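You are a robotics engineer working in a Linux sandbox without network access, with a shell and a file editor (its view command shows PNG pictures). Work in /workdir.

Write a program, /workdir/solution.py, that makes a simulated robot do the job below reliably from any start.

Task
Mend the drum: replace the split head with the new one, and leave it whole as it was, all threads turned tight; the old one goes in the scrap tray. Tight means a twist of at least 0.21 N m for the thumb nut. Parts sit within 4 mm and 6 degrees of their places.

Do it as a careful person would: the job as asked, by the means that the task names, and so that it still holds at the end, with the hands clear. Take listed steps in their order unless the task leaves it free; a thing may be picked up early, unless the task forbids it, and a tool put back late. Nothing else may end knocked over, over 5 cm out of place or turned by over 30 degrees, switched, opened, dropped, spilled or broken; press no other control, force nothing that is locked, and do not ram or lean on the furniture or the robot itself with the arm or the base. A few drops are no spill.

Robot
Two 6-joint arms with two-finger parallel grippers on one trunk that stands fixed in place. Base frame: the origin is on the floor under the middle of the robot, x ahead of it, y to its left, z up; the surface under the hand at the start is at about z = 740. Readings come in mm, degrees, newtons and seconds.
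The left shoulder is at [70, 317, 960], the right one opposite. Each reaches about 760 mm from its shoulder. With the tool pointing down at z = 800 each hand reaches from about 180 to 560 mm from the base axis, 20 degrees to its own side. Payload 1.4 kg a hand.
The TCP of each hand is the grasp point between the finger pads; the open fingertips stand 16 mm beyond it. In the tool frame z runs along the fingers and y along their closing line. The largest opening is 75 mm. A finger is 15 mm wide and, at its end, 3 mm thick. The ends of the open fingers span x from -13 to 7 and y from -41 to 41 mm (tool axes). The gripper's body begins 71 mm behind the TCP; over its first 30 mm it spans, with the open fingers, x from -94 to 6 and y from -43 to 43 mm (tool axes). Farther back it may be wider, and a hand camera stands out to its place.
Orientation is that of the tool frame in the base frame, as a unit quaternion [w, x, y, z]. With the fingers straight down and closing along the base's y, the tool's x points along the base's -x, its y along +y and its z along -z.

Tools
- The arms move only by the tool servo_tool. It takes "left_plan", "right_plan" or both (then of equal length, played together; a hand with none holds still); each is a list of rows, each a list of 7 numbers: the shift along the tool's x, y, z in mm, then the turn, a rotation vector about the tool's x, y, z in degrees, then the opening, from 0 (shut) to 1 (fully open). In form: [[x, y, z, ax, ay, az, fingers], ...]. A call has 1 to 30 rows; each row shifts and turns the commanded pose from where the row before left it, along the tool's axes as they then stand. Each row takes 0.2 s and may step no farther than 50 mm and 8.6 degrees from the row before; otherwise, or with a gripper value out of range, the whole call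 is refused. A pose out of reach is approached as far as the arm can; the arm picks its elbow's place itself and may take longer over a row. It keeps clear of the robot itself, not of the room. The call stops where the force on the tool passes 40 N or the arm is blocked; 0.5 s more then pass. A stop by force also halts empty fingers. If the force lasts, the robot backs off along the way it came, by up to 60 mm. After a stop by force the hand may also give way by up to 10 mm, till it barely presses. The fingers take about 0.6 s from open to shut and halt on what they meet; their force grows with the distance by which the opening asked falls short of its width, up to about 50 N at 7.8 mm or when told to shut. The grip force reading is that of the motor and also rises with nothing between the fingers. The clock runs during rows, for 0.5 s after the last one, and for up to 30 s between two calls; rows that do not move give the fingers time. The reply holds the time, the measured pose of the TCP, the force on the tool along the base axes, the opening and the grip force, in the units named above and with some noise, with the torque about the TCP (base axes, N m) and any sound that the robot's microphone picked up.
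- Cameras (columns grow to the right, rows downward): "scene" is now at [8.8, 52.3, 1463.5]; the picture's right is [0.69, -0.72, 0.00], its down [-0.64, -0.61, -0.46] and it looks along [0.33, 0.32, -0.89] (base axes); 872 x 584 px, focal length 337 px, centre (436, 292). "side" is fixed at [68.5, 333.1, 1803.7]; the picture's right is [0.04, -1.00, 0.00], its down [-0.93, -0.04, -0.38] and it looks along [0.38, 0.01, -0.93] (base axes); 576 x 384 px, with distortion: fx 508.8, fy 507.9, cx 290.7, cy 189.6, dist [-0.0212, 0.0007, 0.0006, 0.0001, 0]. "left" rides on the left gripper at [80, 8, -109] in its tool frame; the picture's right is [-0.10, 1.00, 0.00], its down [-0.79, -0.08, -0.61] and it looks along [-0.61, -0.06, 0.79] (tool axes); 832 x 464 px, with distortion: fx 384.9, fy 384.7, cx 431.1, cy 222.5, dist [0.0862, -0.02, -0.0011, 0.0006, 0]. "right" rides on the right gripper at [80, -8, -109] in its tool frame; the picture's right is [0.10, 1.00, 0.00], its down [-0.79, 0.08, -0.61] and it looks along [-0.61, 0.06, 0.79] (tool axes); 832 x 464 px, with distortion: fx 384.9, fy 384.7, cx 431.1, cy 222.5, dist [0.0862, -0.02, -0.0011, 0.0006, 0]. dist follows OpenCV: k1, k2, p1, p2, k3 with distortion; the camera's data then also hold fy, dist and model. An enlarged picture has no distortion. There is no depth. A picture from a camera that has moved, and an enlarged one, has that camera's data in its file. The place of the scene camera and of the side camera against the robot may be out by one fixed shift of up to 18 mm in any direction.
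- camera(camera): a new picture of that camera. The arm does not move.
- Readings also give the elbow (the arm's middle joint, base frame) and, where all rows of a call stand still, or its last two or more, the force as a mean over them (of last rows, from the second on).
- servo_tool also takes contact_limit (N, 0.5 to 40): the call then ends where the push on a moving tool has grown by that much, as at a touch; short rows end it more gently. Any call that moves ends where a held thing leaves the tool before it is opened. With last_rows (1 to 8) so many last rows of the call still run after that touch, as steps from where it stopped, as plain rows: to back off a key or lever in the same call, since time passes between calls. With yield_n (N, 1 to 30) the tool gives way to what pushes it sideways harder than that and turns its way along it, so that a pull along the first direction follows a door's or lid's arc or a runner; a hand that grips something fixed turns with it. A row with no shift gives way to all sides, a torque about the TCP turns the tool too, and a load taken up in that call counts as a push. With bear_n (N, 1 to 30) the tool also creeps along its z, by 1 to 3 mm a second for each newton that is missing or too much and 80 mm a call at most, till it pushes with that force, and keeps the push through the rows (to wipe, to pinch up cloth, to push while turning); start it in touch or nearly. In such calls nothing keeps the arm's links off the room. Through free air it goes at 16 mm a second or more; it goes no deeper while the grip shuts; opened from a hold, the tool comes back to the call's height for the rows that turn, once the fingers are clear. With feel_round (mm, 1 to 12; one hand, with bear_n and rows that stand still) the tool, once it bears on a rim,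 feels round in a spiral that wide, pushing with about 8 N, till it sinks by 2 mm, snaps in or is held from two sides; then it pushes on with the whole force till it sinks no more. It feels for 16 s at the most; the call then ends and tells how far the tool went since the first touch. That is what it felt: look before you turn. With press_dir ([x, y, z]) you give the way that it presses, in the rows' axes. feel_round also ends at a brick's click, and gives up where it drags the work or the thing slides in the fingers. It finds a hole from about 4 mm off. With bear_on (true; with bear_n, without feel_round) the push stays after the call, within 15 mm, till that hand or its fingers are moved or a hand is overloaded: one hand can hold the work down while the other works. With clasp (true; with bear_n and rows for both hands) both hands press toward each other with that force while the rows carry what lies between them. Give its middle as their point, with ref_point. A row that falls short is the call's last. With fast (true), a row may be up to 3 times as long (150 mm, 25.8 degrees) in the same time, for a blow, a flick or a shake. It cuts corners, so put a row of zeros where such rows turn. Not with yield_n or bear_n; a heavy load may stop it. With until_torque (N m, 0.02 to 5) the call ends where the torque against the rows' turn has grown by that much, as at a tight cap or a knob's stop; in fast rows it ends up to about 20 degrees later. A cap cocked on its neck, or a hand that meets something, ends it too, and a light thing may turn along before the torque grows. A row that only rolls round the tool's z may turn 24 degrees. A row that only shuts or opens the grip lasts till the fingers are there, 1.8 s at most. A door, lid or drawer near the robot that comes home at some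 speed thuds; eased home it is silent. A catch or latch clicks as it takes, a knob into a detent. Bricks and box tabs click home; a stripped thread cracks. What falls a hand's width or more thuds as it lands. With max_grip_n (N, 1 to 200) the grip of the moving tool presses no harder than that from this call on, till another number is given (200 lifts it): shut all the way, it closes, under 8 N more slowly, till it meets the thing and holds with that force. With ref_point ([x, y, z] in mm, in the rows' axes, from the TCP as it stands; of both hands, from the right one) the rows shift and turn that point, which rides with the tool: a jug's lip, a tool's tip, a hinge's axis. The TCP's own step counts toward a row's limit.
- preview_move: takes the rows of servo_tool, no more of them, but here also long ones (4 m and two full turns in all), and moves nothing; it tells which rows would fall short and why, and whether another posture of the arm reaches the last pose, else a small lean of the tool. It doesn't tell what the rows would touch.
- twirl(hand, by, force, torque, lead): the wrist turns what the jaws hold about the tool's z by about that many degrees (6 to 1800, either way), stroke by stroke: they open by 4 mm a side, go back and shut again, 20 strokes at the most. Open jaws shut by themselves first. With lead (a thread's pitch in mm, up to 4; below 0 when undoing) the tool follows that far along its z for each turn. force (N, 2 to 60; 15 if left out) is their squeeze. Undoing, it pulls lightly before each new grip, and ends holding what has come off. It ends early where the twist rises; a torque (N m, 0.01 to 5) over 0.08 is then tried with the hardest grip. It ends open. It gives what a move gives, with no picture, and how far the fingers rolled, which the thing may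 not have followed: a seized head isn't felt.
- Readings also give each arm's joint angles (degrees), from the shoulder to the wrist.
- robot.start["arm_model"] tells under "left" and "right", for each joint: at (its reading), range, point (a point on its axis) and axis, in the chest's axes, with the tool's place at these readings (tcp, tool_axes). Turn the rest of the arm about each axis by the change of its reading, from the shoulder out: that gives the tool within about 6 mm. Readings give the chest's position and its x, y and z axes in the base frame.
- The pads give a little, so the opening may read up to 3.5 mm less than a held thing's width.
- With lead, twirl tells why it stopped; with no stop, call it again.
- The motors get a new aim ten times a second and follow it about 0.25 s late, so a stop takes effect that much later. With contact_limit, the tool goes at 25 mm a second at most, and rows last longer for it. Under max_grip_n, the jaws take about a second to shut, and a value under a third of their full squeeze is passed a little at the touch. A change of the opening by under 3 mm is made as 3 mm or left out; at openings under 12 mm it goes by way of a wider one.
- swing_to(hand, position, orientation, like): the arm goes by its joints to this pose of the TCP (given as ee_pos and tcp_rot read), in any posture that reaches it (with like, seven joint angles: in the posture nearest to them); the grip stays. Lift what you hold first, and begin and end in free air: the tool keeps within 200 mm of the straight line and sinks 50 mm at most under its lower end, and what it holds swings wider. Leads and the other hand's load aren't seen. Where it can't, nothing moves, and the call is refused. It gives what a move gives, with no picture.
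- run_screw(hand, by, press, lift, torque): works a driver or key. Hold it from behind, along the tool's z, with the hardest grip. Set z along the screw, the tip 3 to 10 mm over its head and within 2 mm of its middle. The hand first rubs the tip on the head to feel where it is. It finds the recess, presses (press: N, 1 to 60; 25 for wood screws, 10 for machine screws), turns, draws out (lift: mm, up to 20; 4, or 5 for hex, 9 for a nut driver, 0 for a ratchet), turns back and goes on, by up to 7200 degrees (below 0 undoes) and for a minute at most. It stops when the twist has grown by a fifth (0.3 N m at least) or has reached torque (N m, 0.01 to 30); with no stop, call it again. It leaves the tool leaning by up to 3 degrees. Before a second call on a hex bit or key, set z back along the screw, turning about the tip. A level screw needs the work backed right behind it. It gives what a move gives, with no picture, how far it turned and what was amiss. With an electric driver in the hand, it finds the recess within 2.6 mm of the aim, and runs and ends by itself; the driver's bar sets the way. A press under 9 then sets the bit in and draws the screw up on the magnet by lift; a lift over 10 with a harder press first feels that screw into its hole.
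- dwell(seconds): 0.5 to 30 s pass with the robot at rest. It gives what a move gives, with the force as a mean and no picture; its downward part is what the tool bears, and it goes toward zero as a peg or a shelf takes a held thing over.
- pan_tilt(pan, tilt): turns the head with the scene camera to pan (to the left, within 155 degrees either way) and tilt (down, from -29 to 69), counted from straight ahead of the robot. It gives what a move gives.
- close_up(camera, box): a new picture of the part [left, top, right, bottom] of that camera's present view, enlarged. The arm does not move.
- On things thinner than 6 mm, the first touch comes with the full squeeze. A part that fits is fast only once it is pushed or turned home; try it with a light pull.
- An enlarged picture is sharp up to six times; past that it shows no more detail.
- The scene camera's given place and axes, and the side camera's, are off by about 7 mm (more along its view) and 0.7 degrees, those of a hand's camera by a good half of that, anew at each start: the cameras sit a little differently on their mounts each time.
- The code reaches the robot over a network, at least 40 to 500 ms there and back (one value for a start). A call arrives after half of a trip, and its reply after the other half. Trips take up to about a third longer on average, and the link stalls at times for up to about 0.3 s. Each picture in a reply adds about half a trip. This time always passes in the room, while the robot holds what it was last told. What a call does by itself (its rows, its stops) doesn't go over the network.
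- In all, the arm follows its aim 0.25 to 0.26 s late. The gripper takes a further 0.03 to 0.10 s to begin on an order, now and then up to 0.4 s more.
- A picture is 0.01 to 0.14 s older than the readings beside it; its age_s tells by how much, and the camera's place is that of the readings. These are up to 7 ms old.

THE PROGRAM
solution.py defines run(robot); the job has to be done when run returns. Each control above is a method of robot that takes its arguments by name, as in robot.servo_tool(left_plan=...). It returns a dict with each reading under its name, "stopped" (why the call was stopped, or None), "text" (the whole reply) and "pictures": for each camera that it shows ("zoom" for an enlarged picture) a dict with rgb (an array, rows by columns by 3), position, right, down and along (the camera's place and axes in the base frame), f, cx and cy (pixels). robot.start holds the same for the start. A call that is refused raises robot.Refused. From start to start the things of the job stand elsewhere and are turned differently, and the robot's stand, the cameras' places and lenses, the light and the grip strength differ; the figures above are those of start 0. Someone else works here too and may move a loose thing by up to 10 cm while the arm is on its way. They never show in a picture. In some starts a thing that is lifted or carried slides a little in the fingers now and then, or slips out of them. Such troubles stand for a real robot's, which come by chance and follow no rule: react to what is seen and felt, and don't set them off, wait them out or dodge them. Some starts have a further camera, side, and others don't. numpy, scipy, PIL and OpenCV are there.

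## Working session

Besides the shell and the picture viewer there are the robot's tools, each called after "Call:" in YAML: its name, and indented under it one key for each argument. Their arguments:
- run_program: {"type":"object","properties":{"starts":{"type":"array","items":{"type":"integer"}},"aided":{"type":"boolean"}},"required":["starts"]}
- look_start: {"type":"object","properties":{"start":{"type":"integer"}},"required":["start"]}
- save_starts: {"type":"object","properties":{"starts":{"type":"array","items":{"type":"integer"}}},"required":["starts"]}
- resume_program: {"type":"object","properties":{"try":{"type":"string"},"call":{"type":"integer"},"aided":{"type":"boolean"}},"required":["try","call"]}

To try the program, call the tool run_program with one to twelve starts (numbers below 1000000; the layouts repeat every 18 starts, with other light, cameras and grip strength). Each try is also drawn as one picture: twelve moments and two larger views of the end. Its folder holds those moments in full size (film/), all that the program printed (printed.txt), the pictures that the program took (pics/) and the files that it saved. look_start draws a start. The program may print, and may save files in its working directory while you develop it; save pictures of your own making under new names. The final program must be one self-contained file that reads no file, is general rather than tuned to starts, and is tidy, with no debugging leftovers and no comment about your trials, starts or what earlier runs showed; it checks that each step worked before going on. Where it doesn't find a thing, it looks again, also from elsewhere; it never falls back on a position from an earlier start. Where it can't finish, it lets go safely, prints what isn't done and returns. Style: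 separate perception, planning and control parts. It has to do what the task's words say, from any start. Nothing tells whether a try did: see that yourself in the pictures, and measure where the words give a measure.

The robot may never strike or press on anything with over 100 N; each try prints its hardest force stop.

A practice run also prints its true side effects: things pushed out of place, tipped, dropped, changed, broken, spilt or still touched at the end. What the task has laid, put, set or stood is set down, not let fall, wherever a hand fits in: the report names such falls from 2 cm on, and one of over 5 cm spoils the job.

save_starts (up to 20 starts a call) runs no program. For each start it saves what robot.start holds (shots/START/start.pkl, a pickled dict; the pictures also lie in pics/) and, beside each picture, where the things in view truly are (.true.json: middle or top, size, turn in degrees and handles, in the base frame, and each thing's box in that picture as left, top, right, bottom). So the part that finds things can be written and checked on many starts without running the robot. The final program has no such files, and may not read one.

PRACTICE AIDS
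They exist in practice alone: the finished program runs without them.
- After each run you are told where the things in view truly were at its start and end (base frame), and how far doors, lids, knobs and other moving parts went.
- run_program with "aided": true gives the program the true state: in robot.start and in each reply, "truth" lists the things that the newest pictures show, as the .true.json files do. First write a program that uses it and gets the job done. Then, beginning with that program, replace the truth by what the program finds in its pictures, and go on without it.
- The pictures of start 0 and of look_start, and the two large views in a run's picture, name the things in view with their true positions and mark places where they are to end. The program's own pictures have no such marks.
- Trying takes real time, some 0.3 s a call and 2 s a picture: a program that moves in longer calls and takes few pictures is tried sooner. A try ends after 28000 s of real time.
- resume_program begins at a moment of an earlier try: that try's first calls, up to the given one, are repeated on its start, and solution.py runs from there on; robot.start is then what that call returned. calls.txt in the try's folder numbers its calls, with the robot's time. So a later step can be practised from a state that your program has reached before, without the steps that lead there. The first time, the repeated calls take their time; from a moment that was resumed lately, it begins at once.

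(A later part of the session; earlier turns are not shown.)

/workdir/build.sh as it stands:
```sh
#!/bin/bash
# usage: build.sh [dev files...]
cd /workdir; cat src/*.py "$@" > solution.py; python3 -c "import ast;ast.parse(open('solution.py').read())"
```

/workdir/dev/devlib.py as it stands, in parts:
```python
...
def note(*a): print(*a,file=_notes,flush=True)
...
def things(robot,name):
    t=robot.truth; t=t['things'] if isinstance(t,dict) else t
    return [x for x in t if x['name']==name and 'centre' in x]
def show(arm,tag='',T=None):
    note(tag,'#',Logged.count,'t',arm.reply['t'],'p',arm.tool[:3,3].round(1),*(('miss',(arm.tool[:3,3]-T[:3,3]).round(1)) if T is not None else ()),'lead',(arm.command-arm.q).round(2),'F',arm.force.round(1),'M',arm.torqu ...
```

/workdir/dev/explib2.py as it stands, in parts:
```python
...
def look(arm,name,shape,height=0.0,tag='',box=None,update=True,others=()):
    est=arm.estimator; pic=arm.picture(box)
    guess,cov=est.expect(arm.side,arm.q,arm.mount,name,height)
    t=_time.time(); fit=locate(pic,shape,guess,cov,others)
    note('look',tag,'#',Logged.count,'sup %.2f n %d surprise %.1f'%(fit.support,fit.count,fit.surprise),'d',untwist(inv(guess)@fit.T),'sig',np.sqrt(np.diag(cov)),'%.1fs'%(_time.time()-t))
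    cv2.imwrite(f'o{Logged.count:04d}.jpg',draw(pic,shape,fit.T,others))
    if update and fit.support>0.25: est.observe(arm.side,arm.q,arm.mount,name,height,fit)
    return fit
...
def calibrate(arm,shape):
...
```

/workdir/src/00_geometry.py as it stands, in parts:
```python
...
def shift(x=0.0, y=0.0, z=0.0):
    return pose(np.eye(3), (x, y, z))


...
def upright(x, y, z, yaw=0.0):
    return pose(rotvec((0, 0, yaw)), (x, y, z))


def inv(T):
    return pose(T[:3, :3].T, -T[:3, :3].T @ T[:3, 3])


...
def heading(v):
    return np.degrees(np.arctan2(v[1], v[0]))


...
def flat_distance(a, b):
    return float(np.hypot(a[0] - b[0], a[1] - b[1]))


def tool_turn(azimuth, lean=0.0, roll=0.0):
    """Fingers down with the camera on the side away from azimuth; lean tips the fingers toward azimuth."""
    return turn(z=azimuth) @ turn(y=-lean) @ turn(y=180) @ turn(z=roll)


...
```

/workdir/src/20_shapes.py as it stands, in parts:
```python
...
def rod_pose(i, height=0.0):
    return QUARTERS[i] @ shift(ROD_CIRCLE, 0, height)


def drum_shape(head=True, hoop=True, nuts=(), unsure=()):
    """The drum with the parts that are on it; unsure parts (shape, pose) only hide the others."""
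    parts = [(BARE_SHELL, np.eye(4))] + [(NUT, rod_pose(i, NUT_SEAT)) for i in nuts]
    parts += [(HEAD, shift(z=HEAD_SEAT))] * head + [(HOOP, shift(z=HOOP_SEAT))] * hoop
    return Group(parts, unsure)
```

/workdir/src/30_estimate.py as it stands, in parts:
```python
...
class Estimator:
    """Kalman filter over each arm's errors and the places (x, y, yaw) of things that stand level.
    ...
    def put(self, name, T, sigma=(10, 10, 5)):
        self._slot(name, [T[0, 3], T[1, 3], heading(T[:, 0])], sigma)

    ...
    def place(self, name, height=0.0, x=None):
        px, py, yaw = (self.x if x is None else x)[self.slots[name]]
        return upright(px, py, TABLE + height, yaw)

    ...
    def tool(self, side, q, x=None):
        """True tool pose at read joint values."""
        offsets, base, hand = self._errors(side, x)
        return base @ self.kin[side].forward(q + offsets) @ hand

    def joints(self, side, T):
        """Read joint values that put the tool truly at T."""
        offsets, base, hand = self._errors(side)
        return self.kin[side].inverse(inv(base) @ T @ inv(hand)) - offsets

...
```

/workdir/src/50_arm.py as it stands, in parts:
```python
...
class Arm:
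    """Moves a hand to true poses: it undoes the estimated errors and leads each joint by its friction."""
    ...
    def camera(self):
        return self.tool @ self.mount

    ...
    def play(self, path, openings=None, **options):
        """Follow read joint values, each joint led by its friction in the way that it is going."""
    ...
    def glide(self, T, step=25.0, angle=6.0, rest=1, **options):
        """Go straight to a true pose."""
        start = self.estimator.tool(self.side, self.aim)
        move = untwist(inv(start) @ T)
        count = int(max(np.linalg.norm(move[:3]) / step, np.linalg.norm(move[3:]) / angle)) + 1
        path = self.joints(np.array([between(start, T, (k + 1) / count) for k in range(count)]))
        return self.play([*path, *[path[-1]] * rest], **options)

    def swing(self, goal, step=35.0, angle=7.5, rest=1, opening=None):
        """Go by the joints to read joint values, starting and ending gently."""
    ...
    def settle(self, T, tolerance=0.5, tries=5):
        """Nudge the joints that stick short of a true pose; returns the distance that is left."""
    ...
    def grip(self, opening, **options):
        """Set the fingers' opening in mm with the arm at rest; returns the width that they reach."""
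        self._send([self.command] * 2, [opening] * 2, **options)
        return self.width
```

```bash
cd /workdir && cat dev/devlib.py dev/explib2.py dev/e4.py dev/tools.py dev/mont.py
```

```text
# ---- development only
import pickle as _pickle, time as _time
np.set_printoptions(precision=2, suppress=True, linewidth=220)
LOG=[]; _notes=open('notes.txt','w')
def note(*a): print(*a,file=_notes,flush=True)
class Logged:
    def __init__(self, robot):
        self._r=robot; self.start=robot.start; self.Refused=robot.Refused; self.n=0; self.t0=_time.time(); self.truth=robot.start.get('truth')
        LOG.append(('start',{}, self._strip(robot.start)))
    def _strip(self,r):
        o={k:v for k,v in r.items() if k!='pictures'}
        o['pictures']={c:{a:b for a,b in p.items() if a!='rgb'} for c,p in r.get('pictures',{}).items()}
        return o
    def __getattr__(self,name):
        f=getattr(self._r,name)
        def g(**kw):
            r=f(**kw); self.n+=1; Logged.count=self.n
            LOG.append((name,kw,self._strip(r)))
            self.truth=r.get('truth',self.truth)
            extra=[l for l in r['text'].split('\n') if not l.startswith(('left_','right_','t:','chest','head pan','left joints','right joints'))]
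            if name not in ('camera','close_up') and (extra or r.get('stopped')): note('   #',self.n,name,r.get('stopped'),extra)
            return r
        return g
Logged.count=0
def dump(): _pickle.dump(LOG,open('log.pkl','wb'))
def draw(pic,shape,T,others=(),img=None,col=None):
    if img is None: img=np.ascontiguousarray(pic.rgb[...,::-1]).copy()
    rows,px,n,s=visible_edges(pic,shape,T,others)
    cols=[(0,0,255),(0,255,0),(255,0,0),(255,0,255),(255,255,0),(0,160,255)]
    for r,p in zip(rows,px):
        cv2.circle(img,tuple(np.rint(p*16).astype(int)),12,col or cols[int(r[9])%6],-1,cv2.LINE_AA,4)
    return img
def things(robot,name):
    t=robot.truth; t=t['things'] if isinstance(t,dict) else t
    return [x for x in t if x['name']==name and 'centre' in x]
def show(arm,tag='',T=None):
    note(tag,'#',Logged.count,'t',arm.reply['t'],'p',arm.tool[:3,3].round(1),*(('miss',(arm.tool[:3,3]-T[:3,3]).round(1)) if T is not None else ()),'lead',(arm.command-arm.q).round(2),'F',arm.force.round(1),'M',arm.torque,'w',arm.width,arm.reply[arm.side+'_grip_force'])
def view_pose(arm,target,az,lean,dist,ang=24,roll=0):
    R=tool_turn(az,lean,roll)[:3,:3]; d=np.array([-np.sin(np.radians(ang)),0,np.cos(np.radians(ang))])
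    return pose(R,np.array(target)-R@(arm.mount[:3,3]+dist*d))
def look(arm,name,shape,height=0.0,tag='',box=None,update=True,others=()):
    est=arm.estimator; pic=arm.picture(box)
    guess,cov=est.expect(arm.side,arm.q,arm.mount,name,height)
    t=_time.time(); fit=locate(pic,shape,guess,cov,others)
    note('look',tag,'#',Logged.count,'sup %.2f n %d surprise %.1f'%(fit.support,fit.count,fit.surprise),'d',untwist(inv(guess)@fit.T),'sig',np.sqrt(np.diag(cov)),'%.1fs'%(_time.time()-t))
    cv2.imwrite(f'o{Logged.count:04d}.jpg',draw(pic,shape,fit.T,others))
    if update and fit.support>0.25: est.observe(arm.side,arm.q,arm.mount,name,height,fit)
    return fit
def cal_fingers(arm):
    pic=arm.picture(masked=False)
    fit=locate(pic,Fingers(arm.width),inv(arm.given_mounts[0]),np.diag(np.array([4,4,4,.3,.3,.3])**2))
    arm.mount=inv(fit.T); note('fingers',fit.support,untwist(arm.mount),untwist(arm.given_mounts[0]))
    cv2.imwrite(f'o{Logged.count:04d}.jpg',draw(pic,Fingers(arm.width),fit.T))
def calibrate(arm,shape):
    est=arm.estimator; C=est.place('drum')[:3,3]+[0,0,80]; az0=heading(C-arm.kin.base); first=True
    for az,lean,dist,roll in ((0,10,330,0),(45,15,270,0),(80,5,300,10),(0,35,250,0),(-45,15,270,0),(-80,5,300,-10),(-10,0,250,0)):
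        T=view_pose(arm,C,az0+az,lean,dist,28,roll)
        if not arm.reaches(T,3): note('skip',az,lean); continue
        arm.swing(arm.joints(T),rest=2)
        if first: cal_fingers(arm); first=False
        look(arm,'drum',shape)
    note('errors',est.x[est.slots[arm.side]],est.x[est.slots['drum']])
def run(robot):
    robot=Logged(robot)
    try: main(robot)
    finally: dump(); note('real',_time.time()-robot.t0)
def main(robot):
    est=Estimator(); L=Arm(robot,'left',est)
    d=things(robot,'small drum shell')[0]
    est.put('drum',upright(d['centre'][0],d['centre'][1],0,d['yaw']+45),(1,1,.5))
    calibrate(L,drum_shape(nuts=range(4)))
    D=est.place('drum')
    i=min(range(4),key=lambda i:flat_distance((D@rod_pose(i))[:3,3],L.kin.base))
    p=(D@rod_pose(i,103.5))[:3,3]; az=heading(p-L.kin.base)
    T=shift(*p)@tool_turn(az,0)@inv(shift(-1,0,10))
    L.swing(L.joints(shift(z=30)@T),opening=50); show(L,'above',shift(z=30)@T)
    look(L,'drum',drum_shape(nuts=range(4)))
    L.settle(shift(z=30)@T); show(L,'settled',shift(z=30)@T)
    L.glide(T,step=8); show(L,'down',T); L.settle(T); show(L,'settled',T)
    look(L,'drum',drum_shape(nuts=range(4))); L.settle(T); show(L,'settled',T)
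    L.grip(0,max_grip_n=20); show(L,'grip',T); robot.camera(camera='left')
    for k in range(6):
        r=robot.twirl(hand='left',by=-360,force=25,lead=-1.0); L._read(r); show(L,'twirl',T)
        note([l for l in r['text'].split('\n') if 'joint' in l])
        robot.camera(camera='left'); note(things(robot,'thumb nut'),things(robot,'small drum shell'))
        if L.width<30: break
import json, pickle, glob, os
from PIL import Image
np.set_printoptions(precision=2, suppress=True, linewidth=200)
def load_pic(path):
    d=json.load(open(path[:-4]+'.json')); d['rgb']=np.array(Image.open(path).convert('RGB')); return d
def run_pics(run):
    """pictures of a run paired with the latest readings"""
    log=pickle.load(open(run+'/log.pkl','rb')); files=sorted(f for f in glob.glob(run+'/pics/*.png') if not os.path.basename(f).startswith('000_'))
    out=[]; last=log[0][2]; i=0
    for name,kw,r in log[1:]:
        if 'left_ee_pos' in r: last=r
        if name in('camera','close_up'):
            out.append((files[i],kw['camera'],last,r)); i+=1
    return log,out
def draw(pic,shape,T,others=(),img=None,scale=1,col=None):
    if img is None: img=cv2.resize(np.ascontiguousarray(pic.rgb[...,::-1]),None,fx=scale,fy=scale,interpolation=cv2.INTER_CUBIC)
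    rows,px,n,s=visible_edges(pic,shape,T,others)
    cols=[(0,0,255),(0,255,0),(255,0,0),(255,0,255),(255,255,0),(0,160,255)]
    for r,p in zip(rows,px):
        cv2.circle(img,tuple(np.rint(((p+.5)*scale-.5)*16).astype(int)),14,col or cols[int(r[9])%6],-1,cv2.LINE_AA,4)
    return img
import sys, cv2, numpy as np
# usage: mont.py out cols width files...
out,cols,w=sys.argv[1],int(sys.argv[2]),int(sys.argv[3]); fs=sys.argv[4:]
ims=[]
for f in fs:
    im=cv2.imread(f); h=int(im.shape[0]*w/im.shape[1]); im=cv2.resize(im,(w,h),interpolation=cv2.INTER_AREA)
    cv2.putText(im,f.split('/')[-1][:-4],(4,14),0,0.5,(0,0,255),1); ims.append(im)
H=max(i.shape[0] for i in ims); ims=[np.pad(i,((0,H-i.shape[0]),(0,0),(0,0))) for i in ims]
while len(ims)%cols: ims.append(np.zeros_like(ims[0]))
cv2.imwrite(out,np.vstack([np.hstack(ims[i:i+cols]) for i in range(0,len(ims),cols)]))
```

View /workdir/start0/pics/000_scene.png

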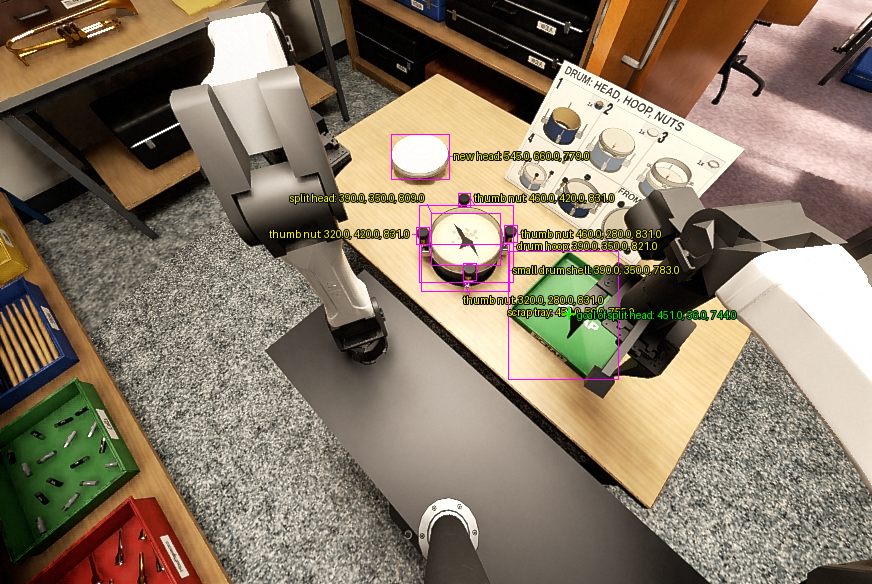

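View /workdir/runs/006_start0/film.png

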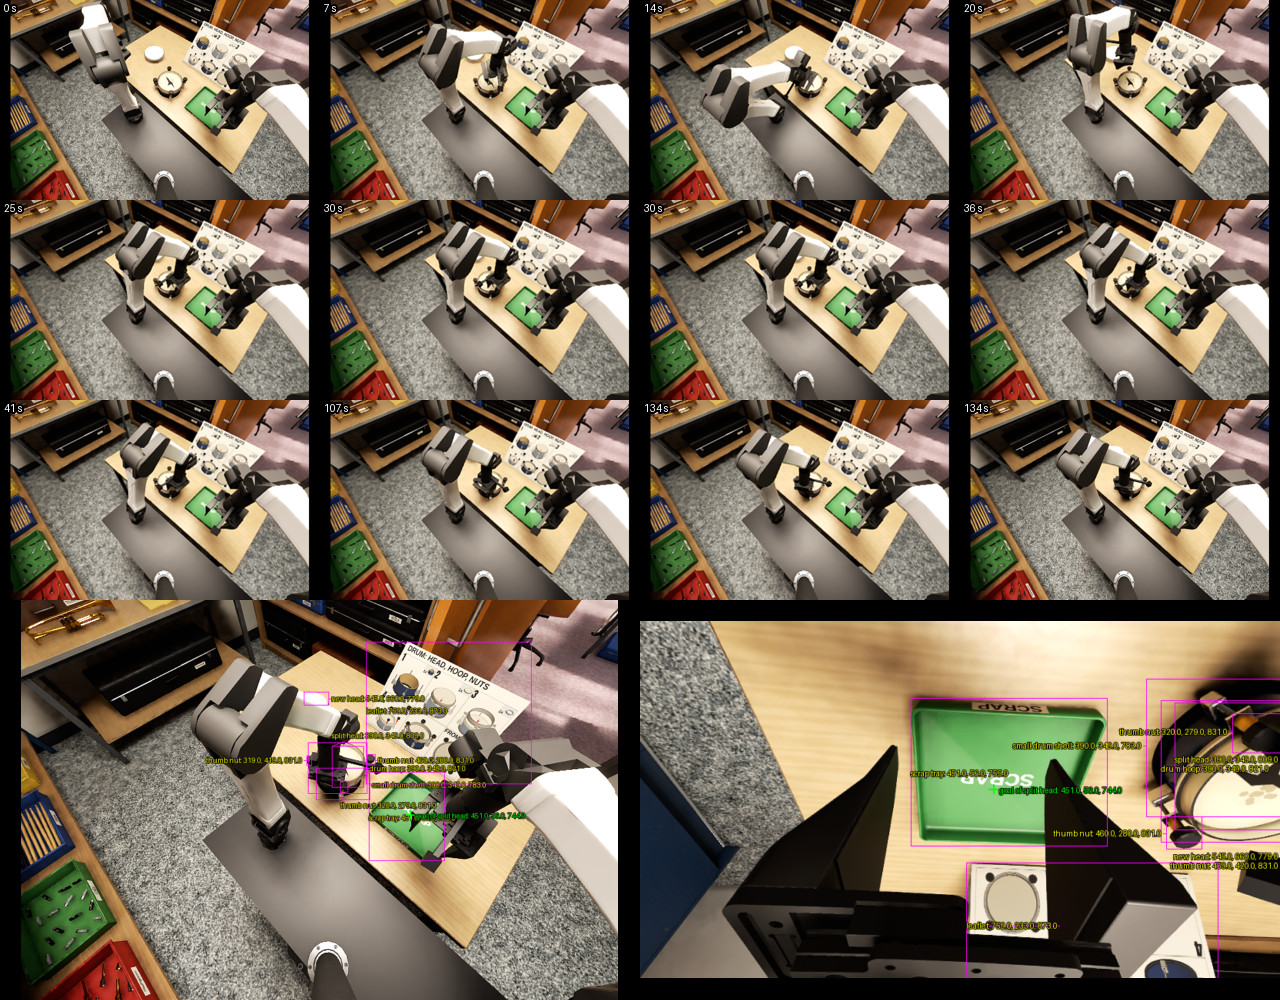

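```bash
cd /workdir && cat runs/006_start0/notes.txt | cut -c1-400; cat runs/006_start0/calls.txt | cut -c1-200; cat shots/1/pics/*scene.true.json | head -c 3000
```

```text
fingers 0.890298945047308 [  77.9     0.53 -107.01  -27.94  -31.11   91.81] [  80.86    8.25 -110.35  -28.49  -31.27   91.94]
look  # 3 sup 0.64 n 951 surprise 5.0 d [-23.82 -12.13 -13.23  -2.92   5.28   1.22] sig [21.37 20.67 10.01  3.42  3.54  3.95] 0.9s
look  # 5 sup 0.64 n 932 surprise 6.7 d [-1.28  5.93  4.7   1.31  0.81 -0.22] sig [6.44 6.28 2.29 1.31 1.17 0.27] 0.6s
look  # 7 sup 0.61 n 931 surprise 7.3 d [-0.37 -1.48  1.61 -0.08 -0.04  0.42] sig [1.89 1.97 0.98 0.23 0.26 0.21] 0.5s
look  # 9 sup 0.65 n 863 surprise 3.8 d [-2.05  0.67 -0.08  0.06  0.04  0.11] sig [1.7  1.63 0.97 0.24 0.31 0.25] 0.5s
look  # 11 sup 0.59 n 926 surprise 4.2 d [-2.19  0.54 -0.45 -0.14  0.06  0.15] sig [1.39 1.32 0.65 0.24 0.25 0.16] 0.1s
look  # 13 sup 0.61 n 966 surprise 2.7 d [-0.64 -0.58 -0.33  0.03  0.17 -0.15] sig [1.09 1.18 0.46 0.2  0.15 0.16] 0.1s
look  # 15 sup 0.52 n 809 surprise 1.4 d [-0.52 -0.48  0.09 -0.02  0.13 -0.07] sig [0.93 0.92 0.42 0.14 0.14 0.16] 0.1s
errors [  0.56  -0.25  -0.27  -4.57  -2.93   1.37 -19.99   1.33   0.86   0.07   0.14   0.3    0.44   0.37  -1.36  -0.02  -0.56   0.36   0.02  -0.    -0.01  -0.05  -0.04  -0.02] [390.56 349.96 -45.1 ]
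above # 16 t 24.9 p [318.6 279.9 884.2] miss [-0.8 -0.2  0.7] lead [-0.25 -0.67  0.78 -0.65  0.37 -0.19] F [3.1 0.7 1.1] M [-0.04  0.05  0.03] w 49.9 0.1
look  # 17 sup 0.59 n 860 surprise 6.4 d [ 1.36 -1.11 -0.7  -0.15 -0.22 -0.11] sig [1.07 0.84 0.45 0.14 0.17 0.16] 0.1s
settled # 22 t 30.3 p [318.8 280.5 882.7] miss [-0.7  0.3 -0.8] lead [ 0.14 -0.58 -0.73 -0.18 -0.29 -0.24] F [-1.   0.2 -1.9] M [ 0.02  0.02 -0.04] w 49.9 0.1
down # 23 t 31.9 p [317.6 280.2 853.5] miss [-1.8  0.  -0. ] lead [ 0.16  0.75  0.33 -0.39 -0.25 -0.03] F [2.4 0.5 1. ] M [ 0.05  0.08 -0.04] w 49.9 0.0
settled # 28 t 36.9 p [319.2 280.1 854.4] miss [-0.2 -0.1  0.9] lead [ 0.23  0.55 -0.38 -0.58 -0.29  0.24] F [-3.7 -0.3 -0.5] M [ 0.   -0.01 -0.01] w 49.9 0.1
look  # 29 sup 0.52 n 613 surprise 1.6 d [-0.77  0.11 -0.14 -0.06  0.05  0.04] sig [0.79 0.66 0.39 0.11 0.12 0.12] 0.1s
settled # 33 t 41.2 p [319.2 280.4 853.2] miss [-0.2  0.3 -0.3] lead [-0.14  0.5  -0.45 -0.41 -0.4  -0.33] F [-3.   0.2  0.2] M [ 0.05  0.01 -0.01] w 49.9 0.2
grip # 34 t 43.2 p [319.3 279.4 853. ] miss [-0.1 -0.7 -0.5] lead [-0.1   0.55 -0.55 -0.24 -0.17 -0.18] F [-1.8  0.3  0.1] M [ 0.01 -0.01  0.01] w 28.1 18.6
   # 36 twirl None ['fingers rolled: -115.0', 'strokes: 4']
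twirl # 36 t 107.1 p [320.1 280.2 852.7] miss [ 0.7  0.1 -0.8] lead [ -9.18  10.82 -13.66   3.92  -0.57  89.35] F [ 0.2 -0.  -0.1] M [ 0.01 -0.02  0.  ] w 74.5 0.0
['left_joint angles: [-3.9, 8.6, 0.0, 126.7, 48.9, 92.9, 91.1]', 'right_joint angles: [49.8, 28.5, 0.0, 68.1, 83.2, 89.7, 49.5]']
[{'name': 'thumb nut', 'centre': [460.0, 280.0, 831.0], 'size': [29.0, 29.0, 37.0], 'yaw': -90.0, 'tilt': 0, 'foot_top_z': [812.0, 849.0]}, {'name': 'thumb nut', 'centre': [459.0, 420.0, 831.0], 'size': [29.0, 29.0, 37.0], 'yaw': -90.0, 'tilt': 0, 'foot_top_z': [812.0, 849.0]}, {'name': 'thumb nut', 'centre': [319.0, 419.0, 831.0], 'size': [29.0, 29.0, 37.0], 'yaw': -90.0, 'tilt': 0, 'foot_top_z':
   # 38 twirl the arm has no room for the strokes ['fingers rolled: -3.0', 'strokes: 3', 'stopped: the arm has no room for the strokes']
twirl # 38 t 133.6 p [318.5 282.3 851.9] miss [-1.   2.1 -1.6] lead [ -8.79  14.52 -18.16   4.21  -0.44 115.66] F [ 2.9 -1.9 -0.1] M [0.15 0.02 0.01] w 28.1 25.0
['left_joint angles: [-3.5, 5.0, 0.0, 131.1, 48.7, 92.8, 117.4]', 'right_joint angles: [49.8, 28.5, 0.0, 68.1, 83.2, 89.7, 49.5]']
[{'name': 'thumb nut', 'centre': [460.0, 280.0, 831.0], 'size': [29.0, 29.0, 37.0], 'yaw': -90.0, 'tilt': 0, 'foot_top_z': [812.0, 849.0]}, {'name': 'thumb nut', 'centre': [459.0, 420.0, 831.0], 'size': [29.0, 29.0, 37.0], 'yaw': -90.0, 'tilt': 0, 'foot_top_z': [812.0, 849.0]}, {'name': 'thumb nut', 'centre': [319.0, 419.0, 831.0], 'size': [29.0, 29.0, 37.0], 'yaw': -90.0, 'tilt': 0, 'foot_top_z':
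real 149.96529722213745
1 2.8 s servo_tool
2 2.9 s camera
3 3.3 s camera
4 6.9 s servo_tool
5 7.0 s camera
6 9.7 s servo_tool
7 9.8 s camera
8 13.8 s servo_tool
9 13.9 s camera
10 17.4 s servo_tool
11 17.5 s camera
12 19.7 s servo_tool
13 19.8 s camera
14 23.0 s servo_tool
15 23.1 s camera
16 24.9 s servo_tool
17 25.0 s camera
18 26.2 s servo_tool
19 27.2 s servo_tool
20 28.2 s servo_tool
21 29.2 s servo_tool
22 30.3 s servo_tool
23 31.9 s servo_tool
24 32.9 s servo_tool
25 33.9 s servo_tool
26 34.9 s servo_tool
27 35.9 s servo_tool
28 36.9 s servo_tool
29 37.0 s camera
30 38.2 s servo_tool
31 39.2 s servo_tool
32 40.2 s servo_tool
33 41.2 s servo_tool
34 43.2 s servo_tool
35 43.3 s camera
36 107.1 s twirl
37 107.2 s camera
38 133.6 s twirl
39 133.8 s camera
{"time_s": 0.0, "things": [{"name": "new head", "centre": [609.0, 120.0, 779.0], "size": [169.0, 169.0, 16.0], "yaw": -131.0, "tilt": 0, "foot_top_z": [771.0, 787.0], "box": [305, 154, 383, 218]}, {"name": "drum hoop", "centre": [417.0, 7.0, 821.0], "size": [178.0, 178.0, 24.0], "yaw": -135.0, "tilt": 0, "foot_top_z": [809.0, 833.0], "box": [343, 201, 456, 298]}, {"name": "thumb nut", "centre": [417.0, -92.0, 831.0], "size": [29.0, 29.0, 37.0], "yaw": -135.0, "tilt": 0, "foot_top_z": [812.0, 849.0], "box": [443, 225, 458, 244]}, {"name": "thumb nut", "centre": [516.0, 7.0, 831.0], "size": [29.0, 29.0, 37.0], "yaw": -135.0, "tilt": 0, "foot_top_z": [812.0, 849.0], "box": [387, 187, 402, 204]}, {"name": "thumb nut", "centre": [417.0, 106.0, 831.0], "size": [29.0, 29.0, 37.0], "yaw": -135.0, "tilt": 0, "foot_top_z": [812.0, 849.0], "box": [337, 234, 353, 253]}, {"name": "thumb nut", "centre": [318.0, 7.0, 831.0], "size": [29.0, 29.0, 37.0], "yaw": -135.0, "tilt": 0, "foot_top_z": [812.0, 849.0], "box": [394, 276, 410, 295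]}, {"name": "split head", "centre": [417.0, 7.0, 809.0], "size": [169.0, 169.0, 16.0], "yaw": -135.0, "tilt": 0, "foot_top_z": [801.0, 817.0], "box": [358, 211, 441, 278]}, {"name": "scrap tray", "top": [258.0, -286.0, 744.0], "size": [220.0, 220.0], "yaw": -137.0}, {"name": "small drum shell", "centre": [417.0, 7.0, 783.0], "size": [168.0, 168.0, 86.0], "yaw": -135.0, "tilt": 0, "foot_top_z": [740.0, 826.0], "box": [348, 246, 453, 306]}, {"name": "scrap tray", "centre": [258.0, -286.0, 755.0], "size": [230.0, 230.0, 30.0], "yaw": -137.0, "tilt": 0, "foot_top_z": [740.0, 770.0], "box": [477, 244, 641, 358]}]}
```

```bash
cd /workdir && cat > dev/e5.py <<'EOF'
def nut_truth(robot,p):
    ns=things(robot,'thumb nut'); 
    n=min(ns,key=lambda n:flat_distance(n['centre'],p)) if ns else None
    d=things(robot,'small drum shell')
    return (n['centre'],n['yaw'],n['tilt']) if n else None,(d[0]['centre'],d[0]['yaw']) if d else None
def main(robot):
    est=Estimator(); L=Arm(robot,'left',est)
    d=things(robot,'small drum shell')[0]
    est.put('drum',upright(d['centre'][0],d['centre'][1],0,d['yaw']+45),(1,1,.5))
    calibrate(L,drum_shape(nuts=range(4)))
    D=est.place('drum')
    i=min(range(4),key=lambda i:flat_distance((D@rod_pose(i))[:3,3],L.kin.base))
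    p=(D@rod_pose(i,104))[:3,3]; az=heading(p-L.kin.base)
    def P(psi,dz=0,lean=0): 
        p=(est.place('drum')@rod_pose(i,104+dz))[:3,3]
        return shift(*p)@tool_turn(az+psi,lean)@inv(shift(-1,0,10))
    S=90
    L.swing(L.joints(P(-S,30)),opening=50); show(L,'above',P(-S,30))
    look(L,'drum',drum_shape(nuts=range(4)))
    L.glide(P(-S),step=8); show(L,'down',P(-S)); L.settle(P(-S),0.7,3); show(L,'settled',P(-S))
    rise=0
    for k in range(12):
        L.grip(0,max_grip_n=20); show(L,'grip',P(-S,rise))
        for a,b in ((-S,-S+16),(-S+16,0),(0,S)):
            n=int(abs(b-a)/8)+1
            L.play(L.joints(np.array([P(s,rise+(s+S)/360) for s in np.linspace(a,b,n+1)[1:]]))); show(L,'turn',P(b,rise+(b+S)/360))
        rise+=2*S/360
        z0=L.tool[2,3]
        L.glide(P(S,rise+3),step=2); show(L,'pull',P(S,rise+3))
        dz=L.tool[2,3]-z0
        robot.camera(camera='left'); note('TRUTH',k,dz,nut_truth(robot,p))
        if dz>2.2:
            L.glide(P(S,rise+8),step=2); show(L,'pull more',P(S,rise+8))
            robot.camera(camera='left'); t=nut_truth(robot,p); note('TRUTH',k,t)
            if t[1] and t[0][0][2]>831+rise+4: break
        L.glide(P(S,rise),step=2)
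        L.grip(48); show(L,'open',P(S,rise))
        L.play(L.joints(np.array([P(s,rise+2) for s in np.linspace(S,-S,11)[1:]]+[P(-S,rise)]*2)),fast=True); show(L,'back',P(-S,rise))
        look(L,'drum',drum_shape(nuts=[j for j in range(4) if j!=i]),update=False); note('TRUTH',nut_truth(robot,p))
    L.glide(P(S,40),step=5); show(L,'up'); robot.camera(camera='left'); note('TRUTH',nut_truth(robot,p))
    robot.close_up(camera='left',box=[330,120,530,300])
    robot.close_up(camera='scene',box=[450,60,800,300])
EOF
./build.sh dev/devlib.py dev/explib2.py dev/e5.py
```

```text
(no output)
```

Call:
run_program:
  starts: [1]
  aided: true

```text
start 1: the program ran to its end; ended at 264 s after 166 calls; force stops 0; side effects: none; picture: runs/007_start1/film.png
truly, at the start (base frame, mm): new head middle [609.0, 120.0, 779.0], turned -131.0 degrees; drum hoop middle [417.0, 7.0, 821.0], turned -135.0 degrees; thumb nut middle [417.0, -92.0, 831.0], turned -135.0 degrees; thumb nut middle [516.0, 7.0, 831.0], turned -135.0 degrees; thumb nut middle [417.0, 106.0, 831.0], turned -135.0 degrees; thumb nut middle [318.0, 7.0, 831.0], turned -135.0 degrees; split head middle [417.0, 7.0, 809.0], turned -135.0 degrees; scrap tray top [258.0, -286.0, 744.0], turned -137.0 degrees; small drum shell middle [417.0, 7.0, 783.0], turned -135.0 degrees; scrap tray middle [258.0, -286.0, 755.0], turned -137.0 degrees
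truly, at the end (base frame, mm): new head middle [609.0, 120.0, 779.0], turned -131.0 degrees; drum hoop middle [417.0, 7.0, 821.0], turned -135.0 degrees; thumb nut middle [417.0, -92.0, 831.0], turned -135.0 degrees; thumb nut middle [516.0, 7.0, 831.0], turned -135.0 degrees; thumb nut middle [417.0, 106.0, 831.0], turned -135.0 degrees; thumb nut middle [318.0, 7.0, 831.0], turned -135.0 degrees; split head middle [417.0, 7.0, 809.0], turned -135.0 degrees; scrap tray top [258.0, -286.0, 744.0], turned -137.0 degrees; small drum shell middle [417.0, 7.0, 783.0], turned -135.0 degrees; scrap tray middle [258.0, -286.0, 755.0], turned -137.0 degrees
```

```bash
cd /workdir && cat runs/007_start1/notes.txt | cut -c1-220 | head -70; grep TRUTH runs/007_start1/notes.txt
```

```text
fingers 0.8930001212289821 [  82.06    8.75 -115.35  -27.99  -31.02   91.86] [  80.97    8.47 -110.19  -28.41  -31.45   91.89]
look  # 3 sup 0.64 n 994 surprise 0.9 d [ 6.71 -7.38 -2.31 -1.41 -0.48 -2.54] sig [21.93 21.01 12.71  3.4   3.59  3.94] 0.9s
   # 4 servo_tool None ['left hand out of reach, approached as far as the arm can: row 5 (row 5: the arm would meet the other arm; short by 4.0 mm and 2.0 degrees)']
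look  # 5 sup 0.58 n 958 surprise 0.3 d [-0.56  0.46  0.46 -0.02  0.05  0.04] sig [4.28 4.15 1.42 0.82 0.75 0.21] 0.5s
skip 80 5
look  # 7 sup 0.67 n 870 surprise 3.7 d [-0.5   3.03  0.88  0.26 -0.19  0.02] sig [2.74 2.88 1.41 0.38 0.3  0.32] 0.6s
look  # 9 sup 0.61 n 976 surprise 1.7 d [-1.64 -1.02 -0.69 -0.03  0.06 -0.03] sig [1.75 1.83 1.   0.32 0.27 0.18] 0.5s
skip -80 5
   # 10 servo_tool None ['left hand out of reach, approached as far as the arm can: row 6 (row 6: joint 4 at its end (1 is at the shoulder); short by 5.0 mm and 3.0 degrees)']
look  # 11 sup 0.57 n 908 surprise 4.9 d [-0.35 -1.38  0.38 -0.08  0.16 -0.2 ] sig [1.14 1.05 0.65 0.16 0.14 0.17] 0.1s
errors [-0.22 -0.41  0.41 -0.57  1.45 -1.7  -2.6   0.06 -0.28  0.28  0.02 -0.08 -0.33  0.03 -1.43 -0.11 -0.28 -0.79  0.09  0.01 -0.01 -0.1  -0.01 -0.03] [417.09   6.99 -90.11]
above # 12 t 20.8 p [322.   50.5 903.7] miss [ 3.2 42.7 19.7] lead [ -6.03   9.83  -9.58  -0.98   2.52 -23.57] F [ 3.1 -2.9 -0.5] M [0.05 0.05 0.02] w 50.0 0.1
look  # 13 sup 0.66 n 350 surprise 3.9 d [ 1.77 -1.74  0.19  0.06 -0.02 -0.19] sig [1.59 1.44 0.76 0.31 0.24 0.16] 0.4s
down # 14 t 23.1 p [321.5  50.6 874.6] miss [ 2.7 42.9 20.6] lead [ -5.62  11.55 -10.6   -0.24   1.97 -23.74] F [ 0.  -0.5  1. ] M [ 0.    0.06 -0.02] w 50.0 0.1
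settled # 17 t 26.2 p [319.4  47.2 874.5] miss [ 0.6 39.5 20.5] lead [ -5.22  11.94 -12.42   0.64   2.32 -23.6 ] F [-2.1  3.8  0.2] M [-0.03  0.04 -0.04] w 50.0 0.0
grip # 18 t 30.1 p [321.3  46.6 875.4] miss [ 2.4 38.8 21.4] lead [ -5.25  11.76 -12.02   0.6    2.02 -23.39] F [-1.4  2.  -0.2] M [ 0.03 -0.03 -0.03] w 0.0 9.9
turn # 19 t 31.4 p [321.7  49.7 876.2] miss [ 3.1 41.8 22.2] lead [ -4.49  11.49 -11.93   0.5    1.65 -23.26] F [-3.4  3.1 -1.9] M [ 0.   -0.07 -0.05] w 0.0 10.0
   # 20 servo_tool None ['left hand out of reach, approached as far as the arm can: row 1 (row 1: the arm would meet the other arm; short by 0.0 mm and 4.0 degrees)']
turn # 20 t 32.2 p [321.6  49.7 875.9] miss [ 4.2 41.8 21.7] lead [  1.59  17.24 -21.82   4.39   1.21 -87.7 ] F [-4.3  3.3 -0.3] M [-0.03 -0.04 -0.04] w 0.0 10.2
   # 21 servo_tool None ['left hand out of reach, approached as far as the arm can: row 1 (row 1: the arm would meet the other arm; short by 2.0 mm and 7.0 degrees)']
turn # 21 t 33.1 p [321.4  49.3 876.1] miss [ 4.1 42.8 21.6] lead [   8.1     6.99   -5.36   -2.56    1.06 -170.71] F [ 0.9 -1.1 -0.7] M [-0.01  0.04 -0.06] w 0.0 9.9
pull # 22 t 34.4 p [318.8  53.9 879. ] miss [ 1.5 47.5 21.5] lead [   7.86    6.67   -6.32   -3.42    1.23 -170.75] F [-1.   1.4 -1.4] M [ 0.   -0.06 -0.01] w 0.0 9.8
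TRUTH 0 2.898626748678339 (([318.0, 7.0, 831.0], -135.0, 0), ([417.0, 7.0, 783.0], -135.0))
pull more # 24 t 36.1 p [319.   54.1 882.4] miss [ 1.7 47.6 19.9] lead [   7.86    6.33   -6.19   -3.42    1.15 -170.76] F [-1.1  0.1 -1.9] M [-0.01 -0.02 -0.05] w 0.0 10.3
TRUTH 0 (([318.0, 7.0, 831.0], -135.0, 0), ([417.0, 7.0, 783.0], -135.0))
open # 27 t 39.5 p [325.5  45.4 872.5] miss [ 8.2 38.9 18. ] lead [   8.02    8.08   -6.08   -0.13    1.03 -170.39] F [-0.7  0.8  1.3] M [ 0.03 -0.04  0.01] w 48.0 0.0
   # 28 servo_tool None ['left hand out of reach, approached as far as the arm can: row 2 (row 2: joint 6 at its end (1 is at the shoulder); short by 1.0 mm and 10.0 degrees)']
back # 28 t 40.5 p [321.9  49.6 872.6] miss [ 3.1 41.8 18.1] lead [ -6.13  12.05 -11.82   0.3    2.5  -30.58] F [0.9 0.5 0. ] M [-0.05  0.03  0.02] w 48.0 0.0
look  # 29 sup 0.57 n 245 surprise 3.5 d [-1.84  0.77 -0.07  0.05  0.12  0.16] sig [1.06 0.93 0.66 0.23 0.19 0.15] 0.1s
TRUTH (([318.0, 7.0, 831.0], -135.0, 0), ([417.0, 7.0, 783.0], -135.0))
grip # 30 t 44.5 p [322.2  50.1 872.6] miss [ 3.4 42.3 18.1] lead [ -6.2   12.37 -12.3    0.77   2.43 -30.88] F [ 1.5 -2.  -0.3] M [0.07 0.03 0.03] w 0.0 43.3
turn # 31 t 45.8 p [324.8  49.7 880.8] miss [ 6.2 41.8 26.2] lead [ -5.21  12.91 -12.88   0.65   2.26 -30.13] F [-2.9  3.5 -0.5] M [-0.02 -0.03 -0.01] w 0.0 42.8
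   # 32 servo_tool None ['left hand out of reach, approached as far as the arm can: row 3 (row 3: the arm would meet the other arm; short by 0.0 mm and 6.0 degrees)']
turn # 32 t 47.0 p [324.7  50.  880.6] miss [ 7.3 42.2 25.8] lead [  0.81  17.16 -20.59   4.23   1.89 -82.66] F [-1.7  1.3 -0.7] M [-0.01 -0.06 -0.06] w 0.0 43.5
   # 33 servo_tool None ['left hand out of reach, approached as far as the arm can: row 1 (row 1: the arm would meet the other arm; short by 2.0 mm and 6.0 degrees)']
turn # 33 t 47.9 p [324.7  50.  881.1] miss [ 7.4 43.5 26.1] lead [   7.28    6.6    -3.63   -3.08    1.66 -164.44] F [-2.8  3.1  0.1] M [ 0.01 -0.05 -0.02] w 0.0 43.2
pull # 34 t 49.1 p [321.   53.3 884.3] miss [ 3.7 46.9 26.3] lead [   7.24    6.36   -4.6    -3.88    1.94 -164.39] F [-1.1  0.5 -1.5] M [ 0.02 -0.05 -0.04] w 0.0 42.9
TRUTH 1 3.281087610589907 (([318.0, 7.0, 831.0], -135.0, 0), ([417.0, 7.0, 783.0], -135.0))
pull more # 36 t 50.8 p [320.3  54.9 886.8] miss [ 2.9 48.5 23.8] lead [   7.15    5.93   -4.57   -4.1     1.98 -164.39] F [-0.2  0.1 -2.5] M [ 0.01 -0.03 -0.02] w 0.0 43.3
TRUTH 1 (([318.0, 7.0, 831.0], -135.0, 0), ([417.0, 7.0, 783.0], -135.0))
open # 39 t 54.1 p [327.2  46.1 878.6] miss [ 9.9 39.6 23.6] lead [   7.25    7.69   -4.     -1.34    1.91 -163.81] F [-1.   1.   0.5] M [ 0.01  0.   -0.07] w 47.5 0.1
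   # 40 servo_tool None ['left hand out of reach, approached as far as the arm can: row 2 (row 2: joint 6 at its end (1 is at the shoulder); short by 1.0 mm and 3.0 degrees)']
back # 40 t 55.2 p [324.5  49.4 879.5] miss [ 5.7 41.7 24.5] lead [ -6.83  12.88 -11.34  -0.12   3.39 -30.58] F [ 3.4 -6.5  0.1] M [0.08 0.01 0.03] w 47.5 0.1
look  # 41 sup 0.58 n 252 surprise 1.5 d [-1.16  0.63  0.15  0.1   0.08  0.11] sig [1.13 1.   0.72 0.23 0.2  0.16] 0.1s
TRUTH (([318.0, 7.0, 831.0], -135.0, 0), ([417.0, 7.0, 783.0], -135.0))
grip # 42 t 59.1 p [324.4  51.4 879. ] miss [ 5.6 43.7 24. ] lead [ -6.99  13.01 -11.65  -0.16   3.27 -30.98] F [ 1.  -1.9 -0.2] M [ 0.03 -0.02 -0.02] w 0.0 0.0
turn # 43 t 60.4 p [326.8  49.5 888. ] miss [ 8.2 41.5 32.9] lead [ -5.84  13.94 -12.63   0.42   3.18 -30.24] F [-3.1  5.5 -1.2] M [ 0.02 -0.08 -0.04] w 0.0 0.1
   # 44 servo_tool None ['left hand out of reach, approached as far as the arm can: row 5 (row 5: the arm would meet the other arm; short by 0.0 mm and 7.0 degrees)']
turn # 44 t 62.0 p [325.6  49.6 887.9] miss [ 8.2 41.8 32.7] lead [  0.01  16.46 -17.76   3.07   2.83 -71.42] F [-4.3  2.7 -0.8] M [-0.02 -0.02 -0.02] w 0.0 0.0
   # 45 servo_tool None ['left hand out of reach, approached as far as the arm can: row 3 (row 3: the arm would meet the other arm; short by 0.0 mm and 6.0 degrees)']
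turn # 45 t 63.3 p [326.5  51.  891.2] miss [ 9.2 44.5 35.7] lead [   5.01    3.86    2.91   -6.09    3.53 -139.77] F [-5.3  5.4 -2.8] M [ 0.   -0.05 -0.07] w 0.0 0.1
pull # 46 t 64.5 p [323.3  53.3 896. ] miss [ 5.9 46.9 37.5] lead [   5.02    3.62    2.22   -6.92    3.75 -139.51] F [-1.7  1.7 -1.7] M [ 0.01 -0.07 -0.02] w 0.0 0.0
TRUTH 2 4.8803169390389485 (([318.0, 7.0, 831.0], -135.0, 0), ([417.0, 7.0, 783.0], -135.0))
pull more # 48 t 66.2 p [322.6  54.8 898. ] miss [ 5.3 48.4 34.5] lead [   4.96    3.35    1.86   -6.65    3.71 -139.58] F [-1.1  1.7 -1.7] M [ 0.   -0.05 -0.02] w 0.0 0.0
TRUTH 2 (([318.0, 7.0, 831.0], -135.0, 0), ([417.0, 7.0, 783.0], -135.0))
open # 51 t 69.3 p [329.2  48.9 891.5] miss [11.9 42.4 36. ] lead [   5.08    5.19    2.82   -5.14    3.16 -139.25] F [ 1.8 -1.6  1.5] M [ 0.02  0.05 -0.03] w 48.2 0.1
   # 52 servo_tool None ['left hand out of reach, approached as far as the arm can: row 4 (row 4: joint 6 at its end (1 is at the shoulder); short by 0.0 mm and 13.0 degrees)']
back # 52 t 70.8 p [326.3  51.5 892.9] miss [ 7.5 43.8 37.4] lead [ -7.89  14.74 -10.68  -1.55   4.76 -30.55] F [ 4.3 -3.6 -0.1] M [0.07 0.   0.01] w 48.2 0.0
look  # 53 sup 0.61 n 273 surprise 0.6 d [-0.67  0.15  0.1   0.04  0.05  0.06] sig [1.22 1.11 0.78 0.24 0.2  0.17] 0.1s
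TRUTH (([318.0, 7.0, 831.0], -135.0, 0), ([417.0, 7.0, 783.0], -135.0))
grip # 54 t 74.9 p [326.5  51.4 892.6] miss [ 7.7 43.6 37.1] lead [ -8.03  14.99 -11.1   -1.02   5.03 -30.78] F [ 1.3 -1.7 -0.3] M [-0.01 -0.03 -0.02] w 1.0 0.1
turn # 55 t 76.2 p [327.7  51.  901.2] miss [ 9.1 43.  45.7] lead [ -6.8   15.76 -11.97  -0.92   4.67 -30.16] F [-2.8  3.9 -0.6] M [-0.05 -0.08 -0.04] w 1.0 0.1
turn # 56 t 78.9 p [326.2  49.4 902.3] miss [ 8.8 41.5 46.6] lead [ -4.32  11.75  -7.51  -1.94   5.   -28.12] F [-4.2  3.4 -1. ] M [-0.02 -0.01 -0.03] w 1.0 0.0
turn # 57 t 81.9 p [325.4  50.  900.4] miss [ 8.1 43.5 44.4] lead [ -7.11   3.57   3.54  -6.96   5.88 -30.89] F [ 5.6 -3.7  1. ] M [ 0.06  0.03 -0.05] w 1.0 0.0
pull # 58 t 83.2 p [325.6  49.  905.5] miss [ 8.3 42.6 46.5] lead [ -7.11   3.5    2.69  -6.62   6.05 -30.53] F [ 0.7 -1.2 -1.1] M [ 0.06 -0.01 -0.05] w 1.0 0.1
TRUTH 3 5.077235141875462 (([318.0, 7.0, 831.0], -135.0, 0), ([417.0, 7.0, 783.0], -135.0))
pull more # 60 t 84.9 p [325.5  49.2 909.9] miss [ 8.2 42.7 45.9] lead [ -7.13   3.54   2.48  -6.29   6.05 -30.43] F [-1.1  0.5 -2.3] M [ 0.   -0.06  0.  ] w 1.0 0.0
TRUTH 3 (([318.0, 7.0, 831.0], -135.0, 0), ([417.0, 7.0, 783.0], -135.0))
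open # 63 t 88.0 p [325.1  50.  900.5] miss [ 7.8 43.5 44.5] lead [ -7.15   4.98   3.23  -6.76   5.97 -30.46] F [-1.7  0.8  1. ] M [0.03 0.03 0.01] w 48.5 0.1
back # 64 t 91.0 p [325.6  50.8 896.6] miss [ 6.8 43.  40.6] lead [ -8.13  15.41 -10.75  -1.61   5.58 -30.76] F [ 2.  -1.5  1.2] M [0.01 0.09 0.03] w 48.5 0.0
TRUTH 0 2.898626748678339 (([318.0, 7.0, 831.0], -135.0, 0), ([417.0, 7.0, 783.0], -135.0))
TRUTH 0 (([318.0, 7.0, 831.0], -135.0, 0), ([417.0, 7.0, 783.0], -135.0))
TRUTH (([318.0, 7.0, 831.0], -135.0, 0), ([417.0, 7.0, 783.0], -135.0))
TRUTH 1 3.281087610589907 (([318.0, 7.0, 831.0], -135.0, 0), ([417.0, 7.0, 783.0], -135.0))
TRUTH 1 (([318.0, 7.0, 831.0], -135.0, 0), ([417.0, 7.0, 783.0], -135.0))
TRUTH (([318.0, 7.0, 831.0], -135.0, 0), ([417.0, 7.0, 783.0], -135.0))
TRUTH 2 4.8803169390389485 (([318.0, 7.0, 831.0], -135.0, 0), ([417.0, 7.0, 783.0], -135.0))
TRUTH 2 (([318.0, 7.0, 831.0], -135.0, 0), ([417.0, 7.0, 783.0], -135.0))
TRUTH (([318.0, 7.0, 831.0], -135.0, 0), ([417.0, 7.0, 783.0], -135.0))
TRUTH 3 5.077235141875462 (([318.0, 7.0, 831.0], -135.0, 0), ([417.0, 7.0, 783.0], -135.0))
TRUTH 3 (([318.0, 7.0, 831.0], -135.0, 0), ([417.0, 7.0, 783.0], -135.0))
TRUTH (([318.0, 7.0, 831.0], -135.0, 0), ([417.0, 7.0, 783.0], -135.0))
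TRUTH 4 4.868305527740631 (([318.0, 7.0, 831.0], -135.0, 0), ([417.0, 7.0, 783.0], -135.0))
TRUTH 4 (([318.0, 7.0, 831.0], -135.0, 0), ([417.0, 7.0, 783.0], -135.0))
TRUTH (([318.0, 7.0, 831.0], -135.0, 0), ([417.0, 7.0, 783.0], -135.0))
TRUTH 5 5.078987842744937 (([318.0, 7.0, 831.0], -135.0, 0), ([417.0, 7.0, 783.0], -135.0))
TRUTH 5 (([318.0, 7.0, 831.0], -135.0, 0), ([417.0, 7.0, 783.0], -135.0))
TRUTH (([318.0, 7.0, 831.0], -135.0, 0), ([417.0, 7.0, 783.0], -135.0))
TRUTH 6 4.369294638647943 (([318.0, 7.0, 831.0], -135.0, 0), ([417.0, 7.0, 783.0], -135.0))
TRUTH 6 (([318.0, 7.0, 831.0], -135.0, 0), ([417.0, 7.0, 783.0], -135.0))
TRUTH (([318.0, 7.0, 831.0], -135.0, 0), ([417.0, 7.0, 783.0], -135.0))
TRUTH 7 3.270552673066277 (([318.0, 7.0, 831.0], -135.0, 0), ([417.0, 7.0, 783.0], -135.0))
TRUTH 7 (([318.0, 7.0, 831.0], -135.0, 0), ([417.0, 7.0, 783.0], -135.0))
TRUTH (([318.0, 7.0, 831.0], -135.0, 0), ([417.0, 7.0, 783.0], -135.0))
TRUTH 8 4.578044950805179 (([318.0, 7.0, 831.0], -135.0, 0), ([417.0, 7.0, 783.0], -135.0))
TRUTH 8 (([318.0, 7.0, 831.0], -135.0, 0), ([417.0, 7.0, 783.0], -135.0))
TRUTH (([318.0, 7.0, 831.0], -135.0, 0), ([417.0, 7.0, 783.0], -135.0))
TRUTH 9 3.7802266349713136 (([318.0, 7.0, 831.0], -135.0, 0), ([417.0, 7.0, 783.0], -135.0))
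TRUTH 9 (([318.0, 7.0, 831.0], -135.0, 0), ([417.0, 7.0, 783.0], -135.0))
TRUTH (([318.0, 7.0, 831.0], -135.0, 0), ([417.0, 7.0, 783.0], -135.0))
TRUTH 10 4.980890709175355 (([318.0, 7.0, 831.0], -135.0, 0), ([417.0, 7.0, 783.0], -135.0))
TRUTH 10 (([318.0, 7.0, 831.0], -135.0, 0), ([417.0, 7.0, 783.0], -135.0))
TRUTH (([318.0, 7.0, 831.0], -135.0, 0), ([417.0, 7.0, 783.0], -135.0))
TRUTH 11 5.8715083706659925 (([318.0, 7.0, 831.0], -135.0, 0), ([417.0, 7.0, 783.0], -135.0))
TRUTH 11 (([318.0, 7.0, 831.0], -135.0, 0), ([417.0, 7.0, 783.0], -135.0))
TRUTH (([318.0, 7.0, 831.0], -135.0, 0), ([417.0, 7.0, 783.0], -135.0))
TRUTH (([318.0, 7.0, 831.0], -135.0, 0), ([417.0, 7.0, 783.0], -135.0))
```

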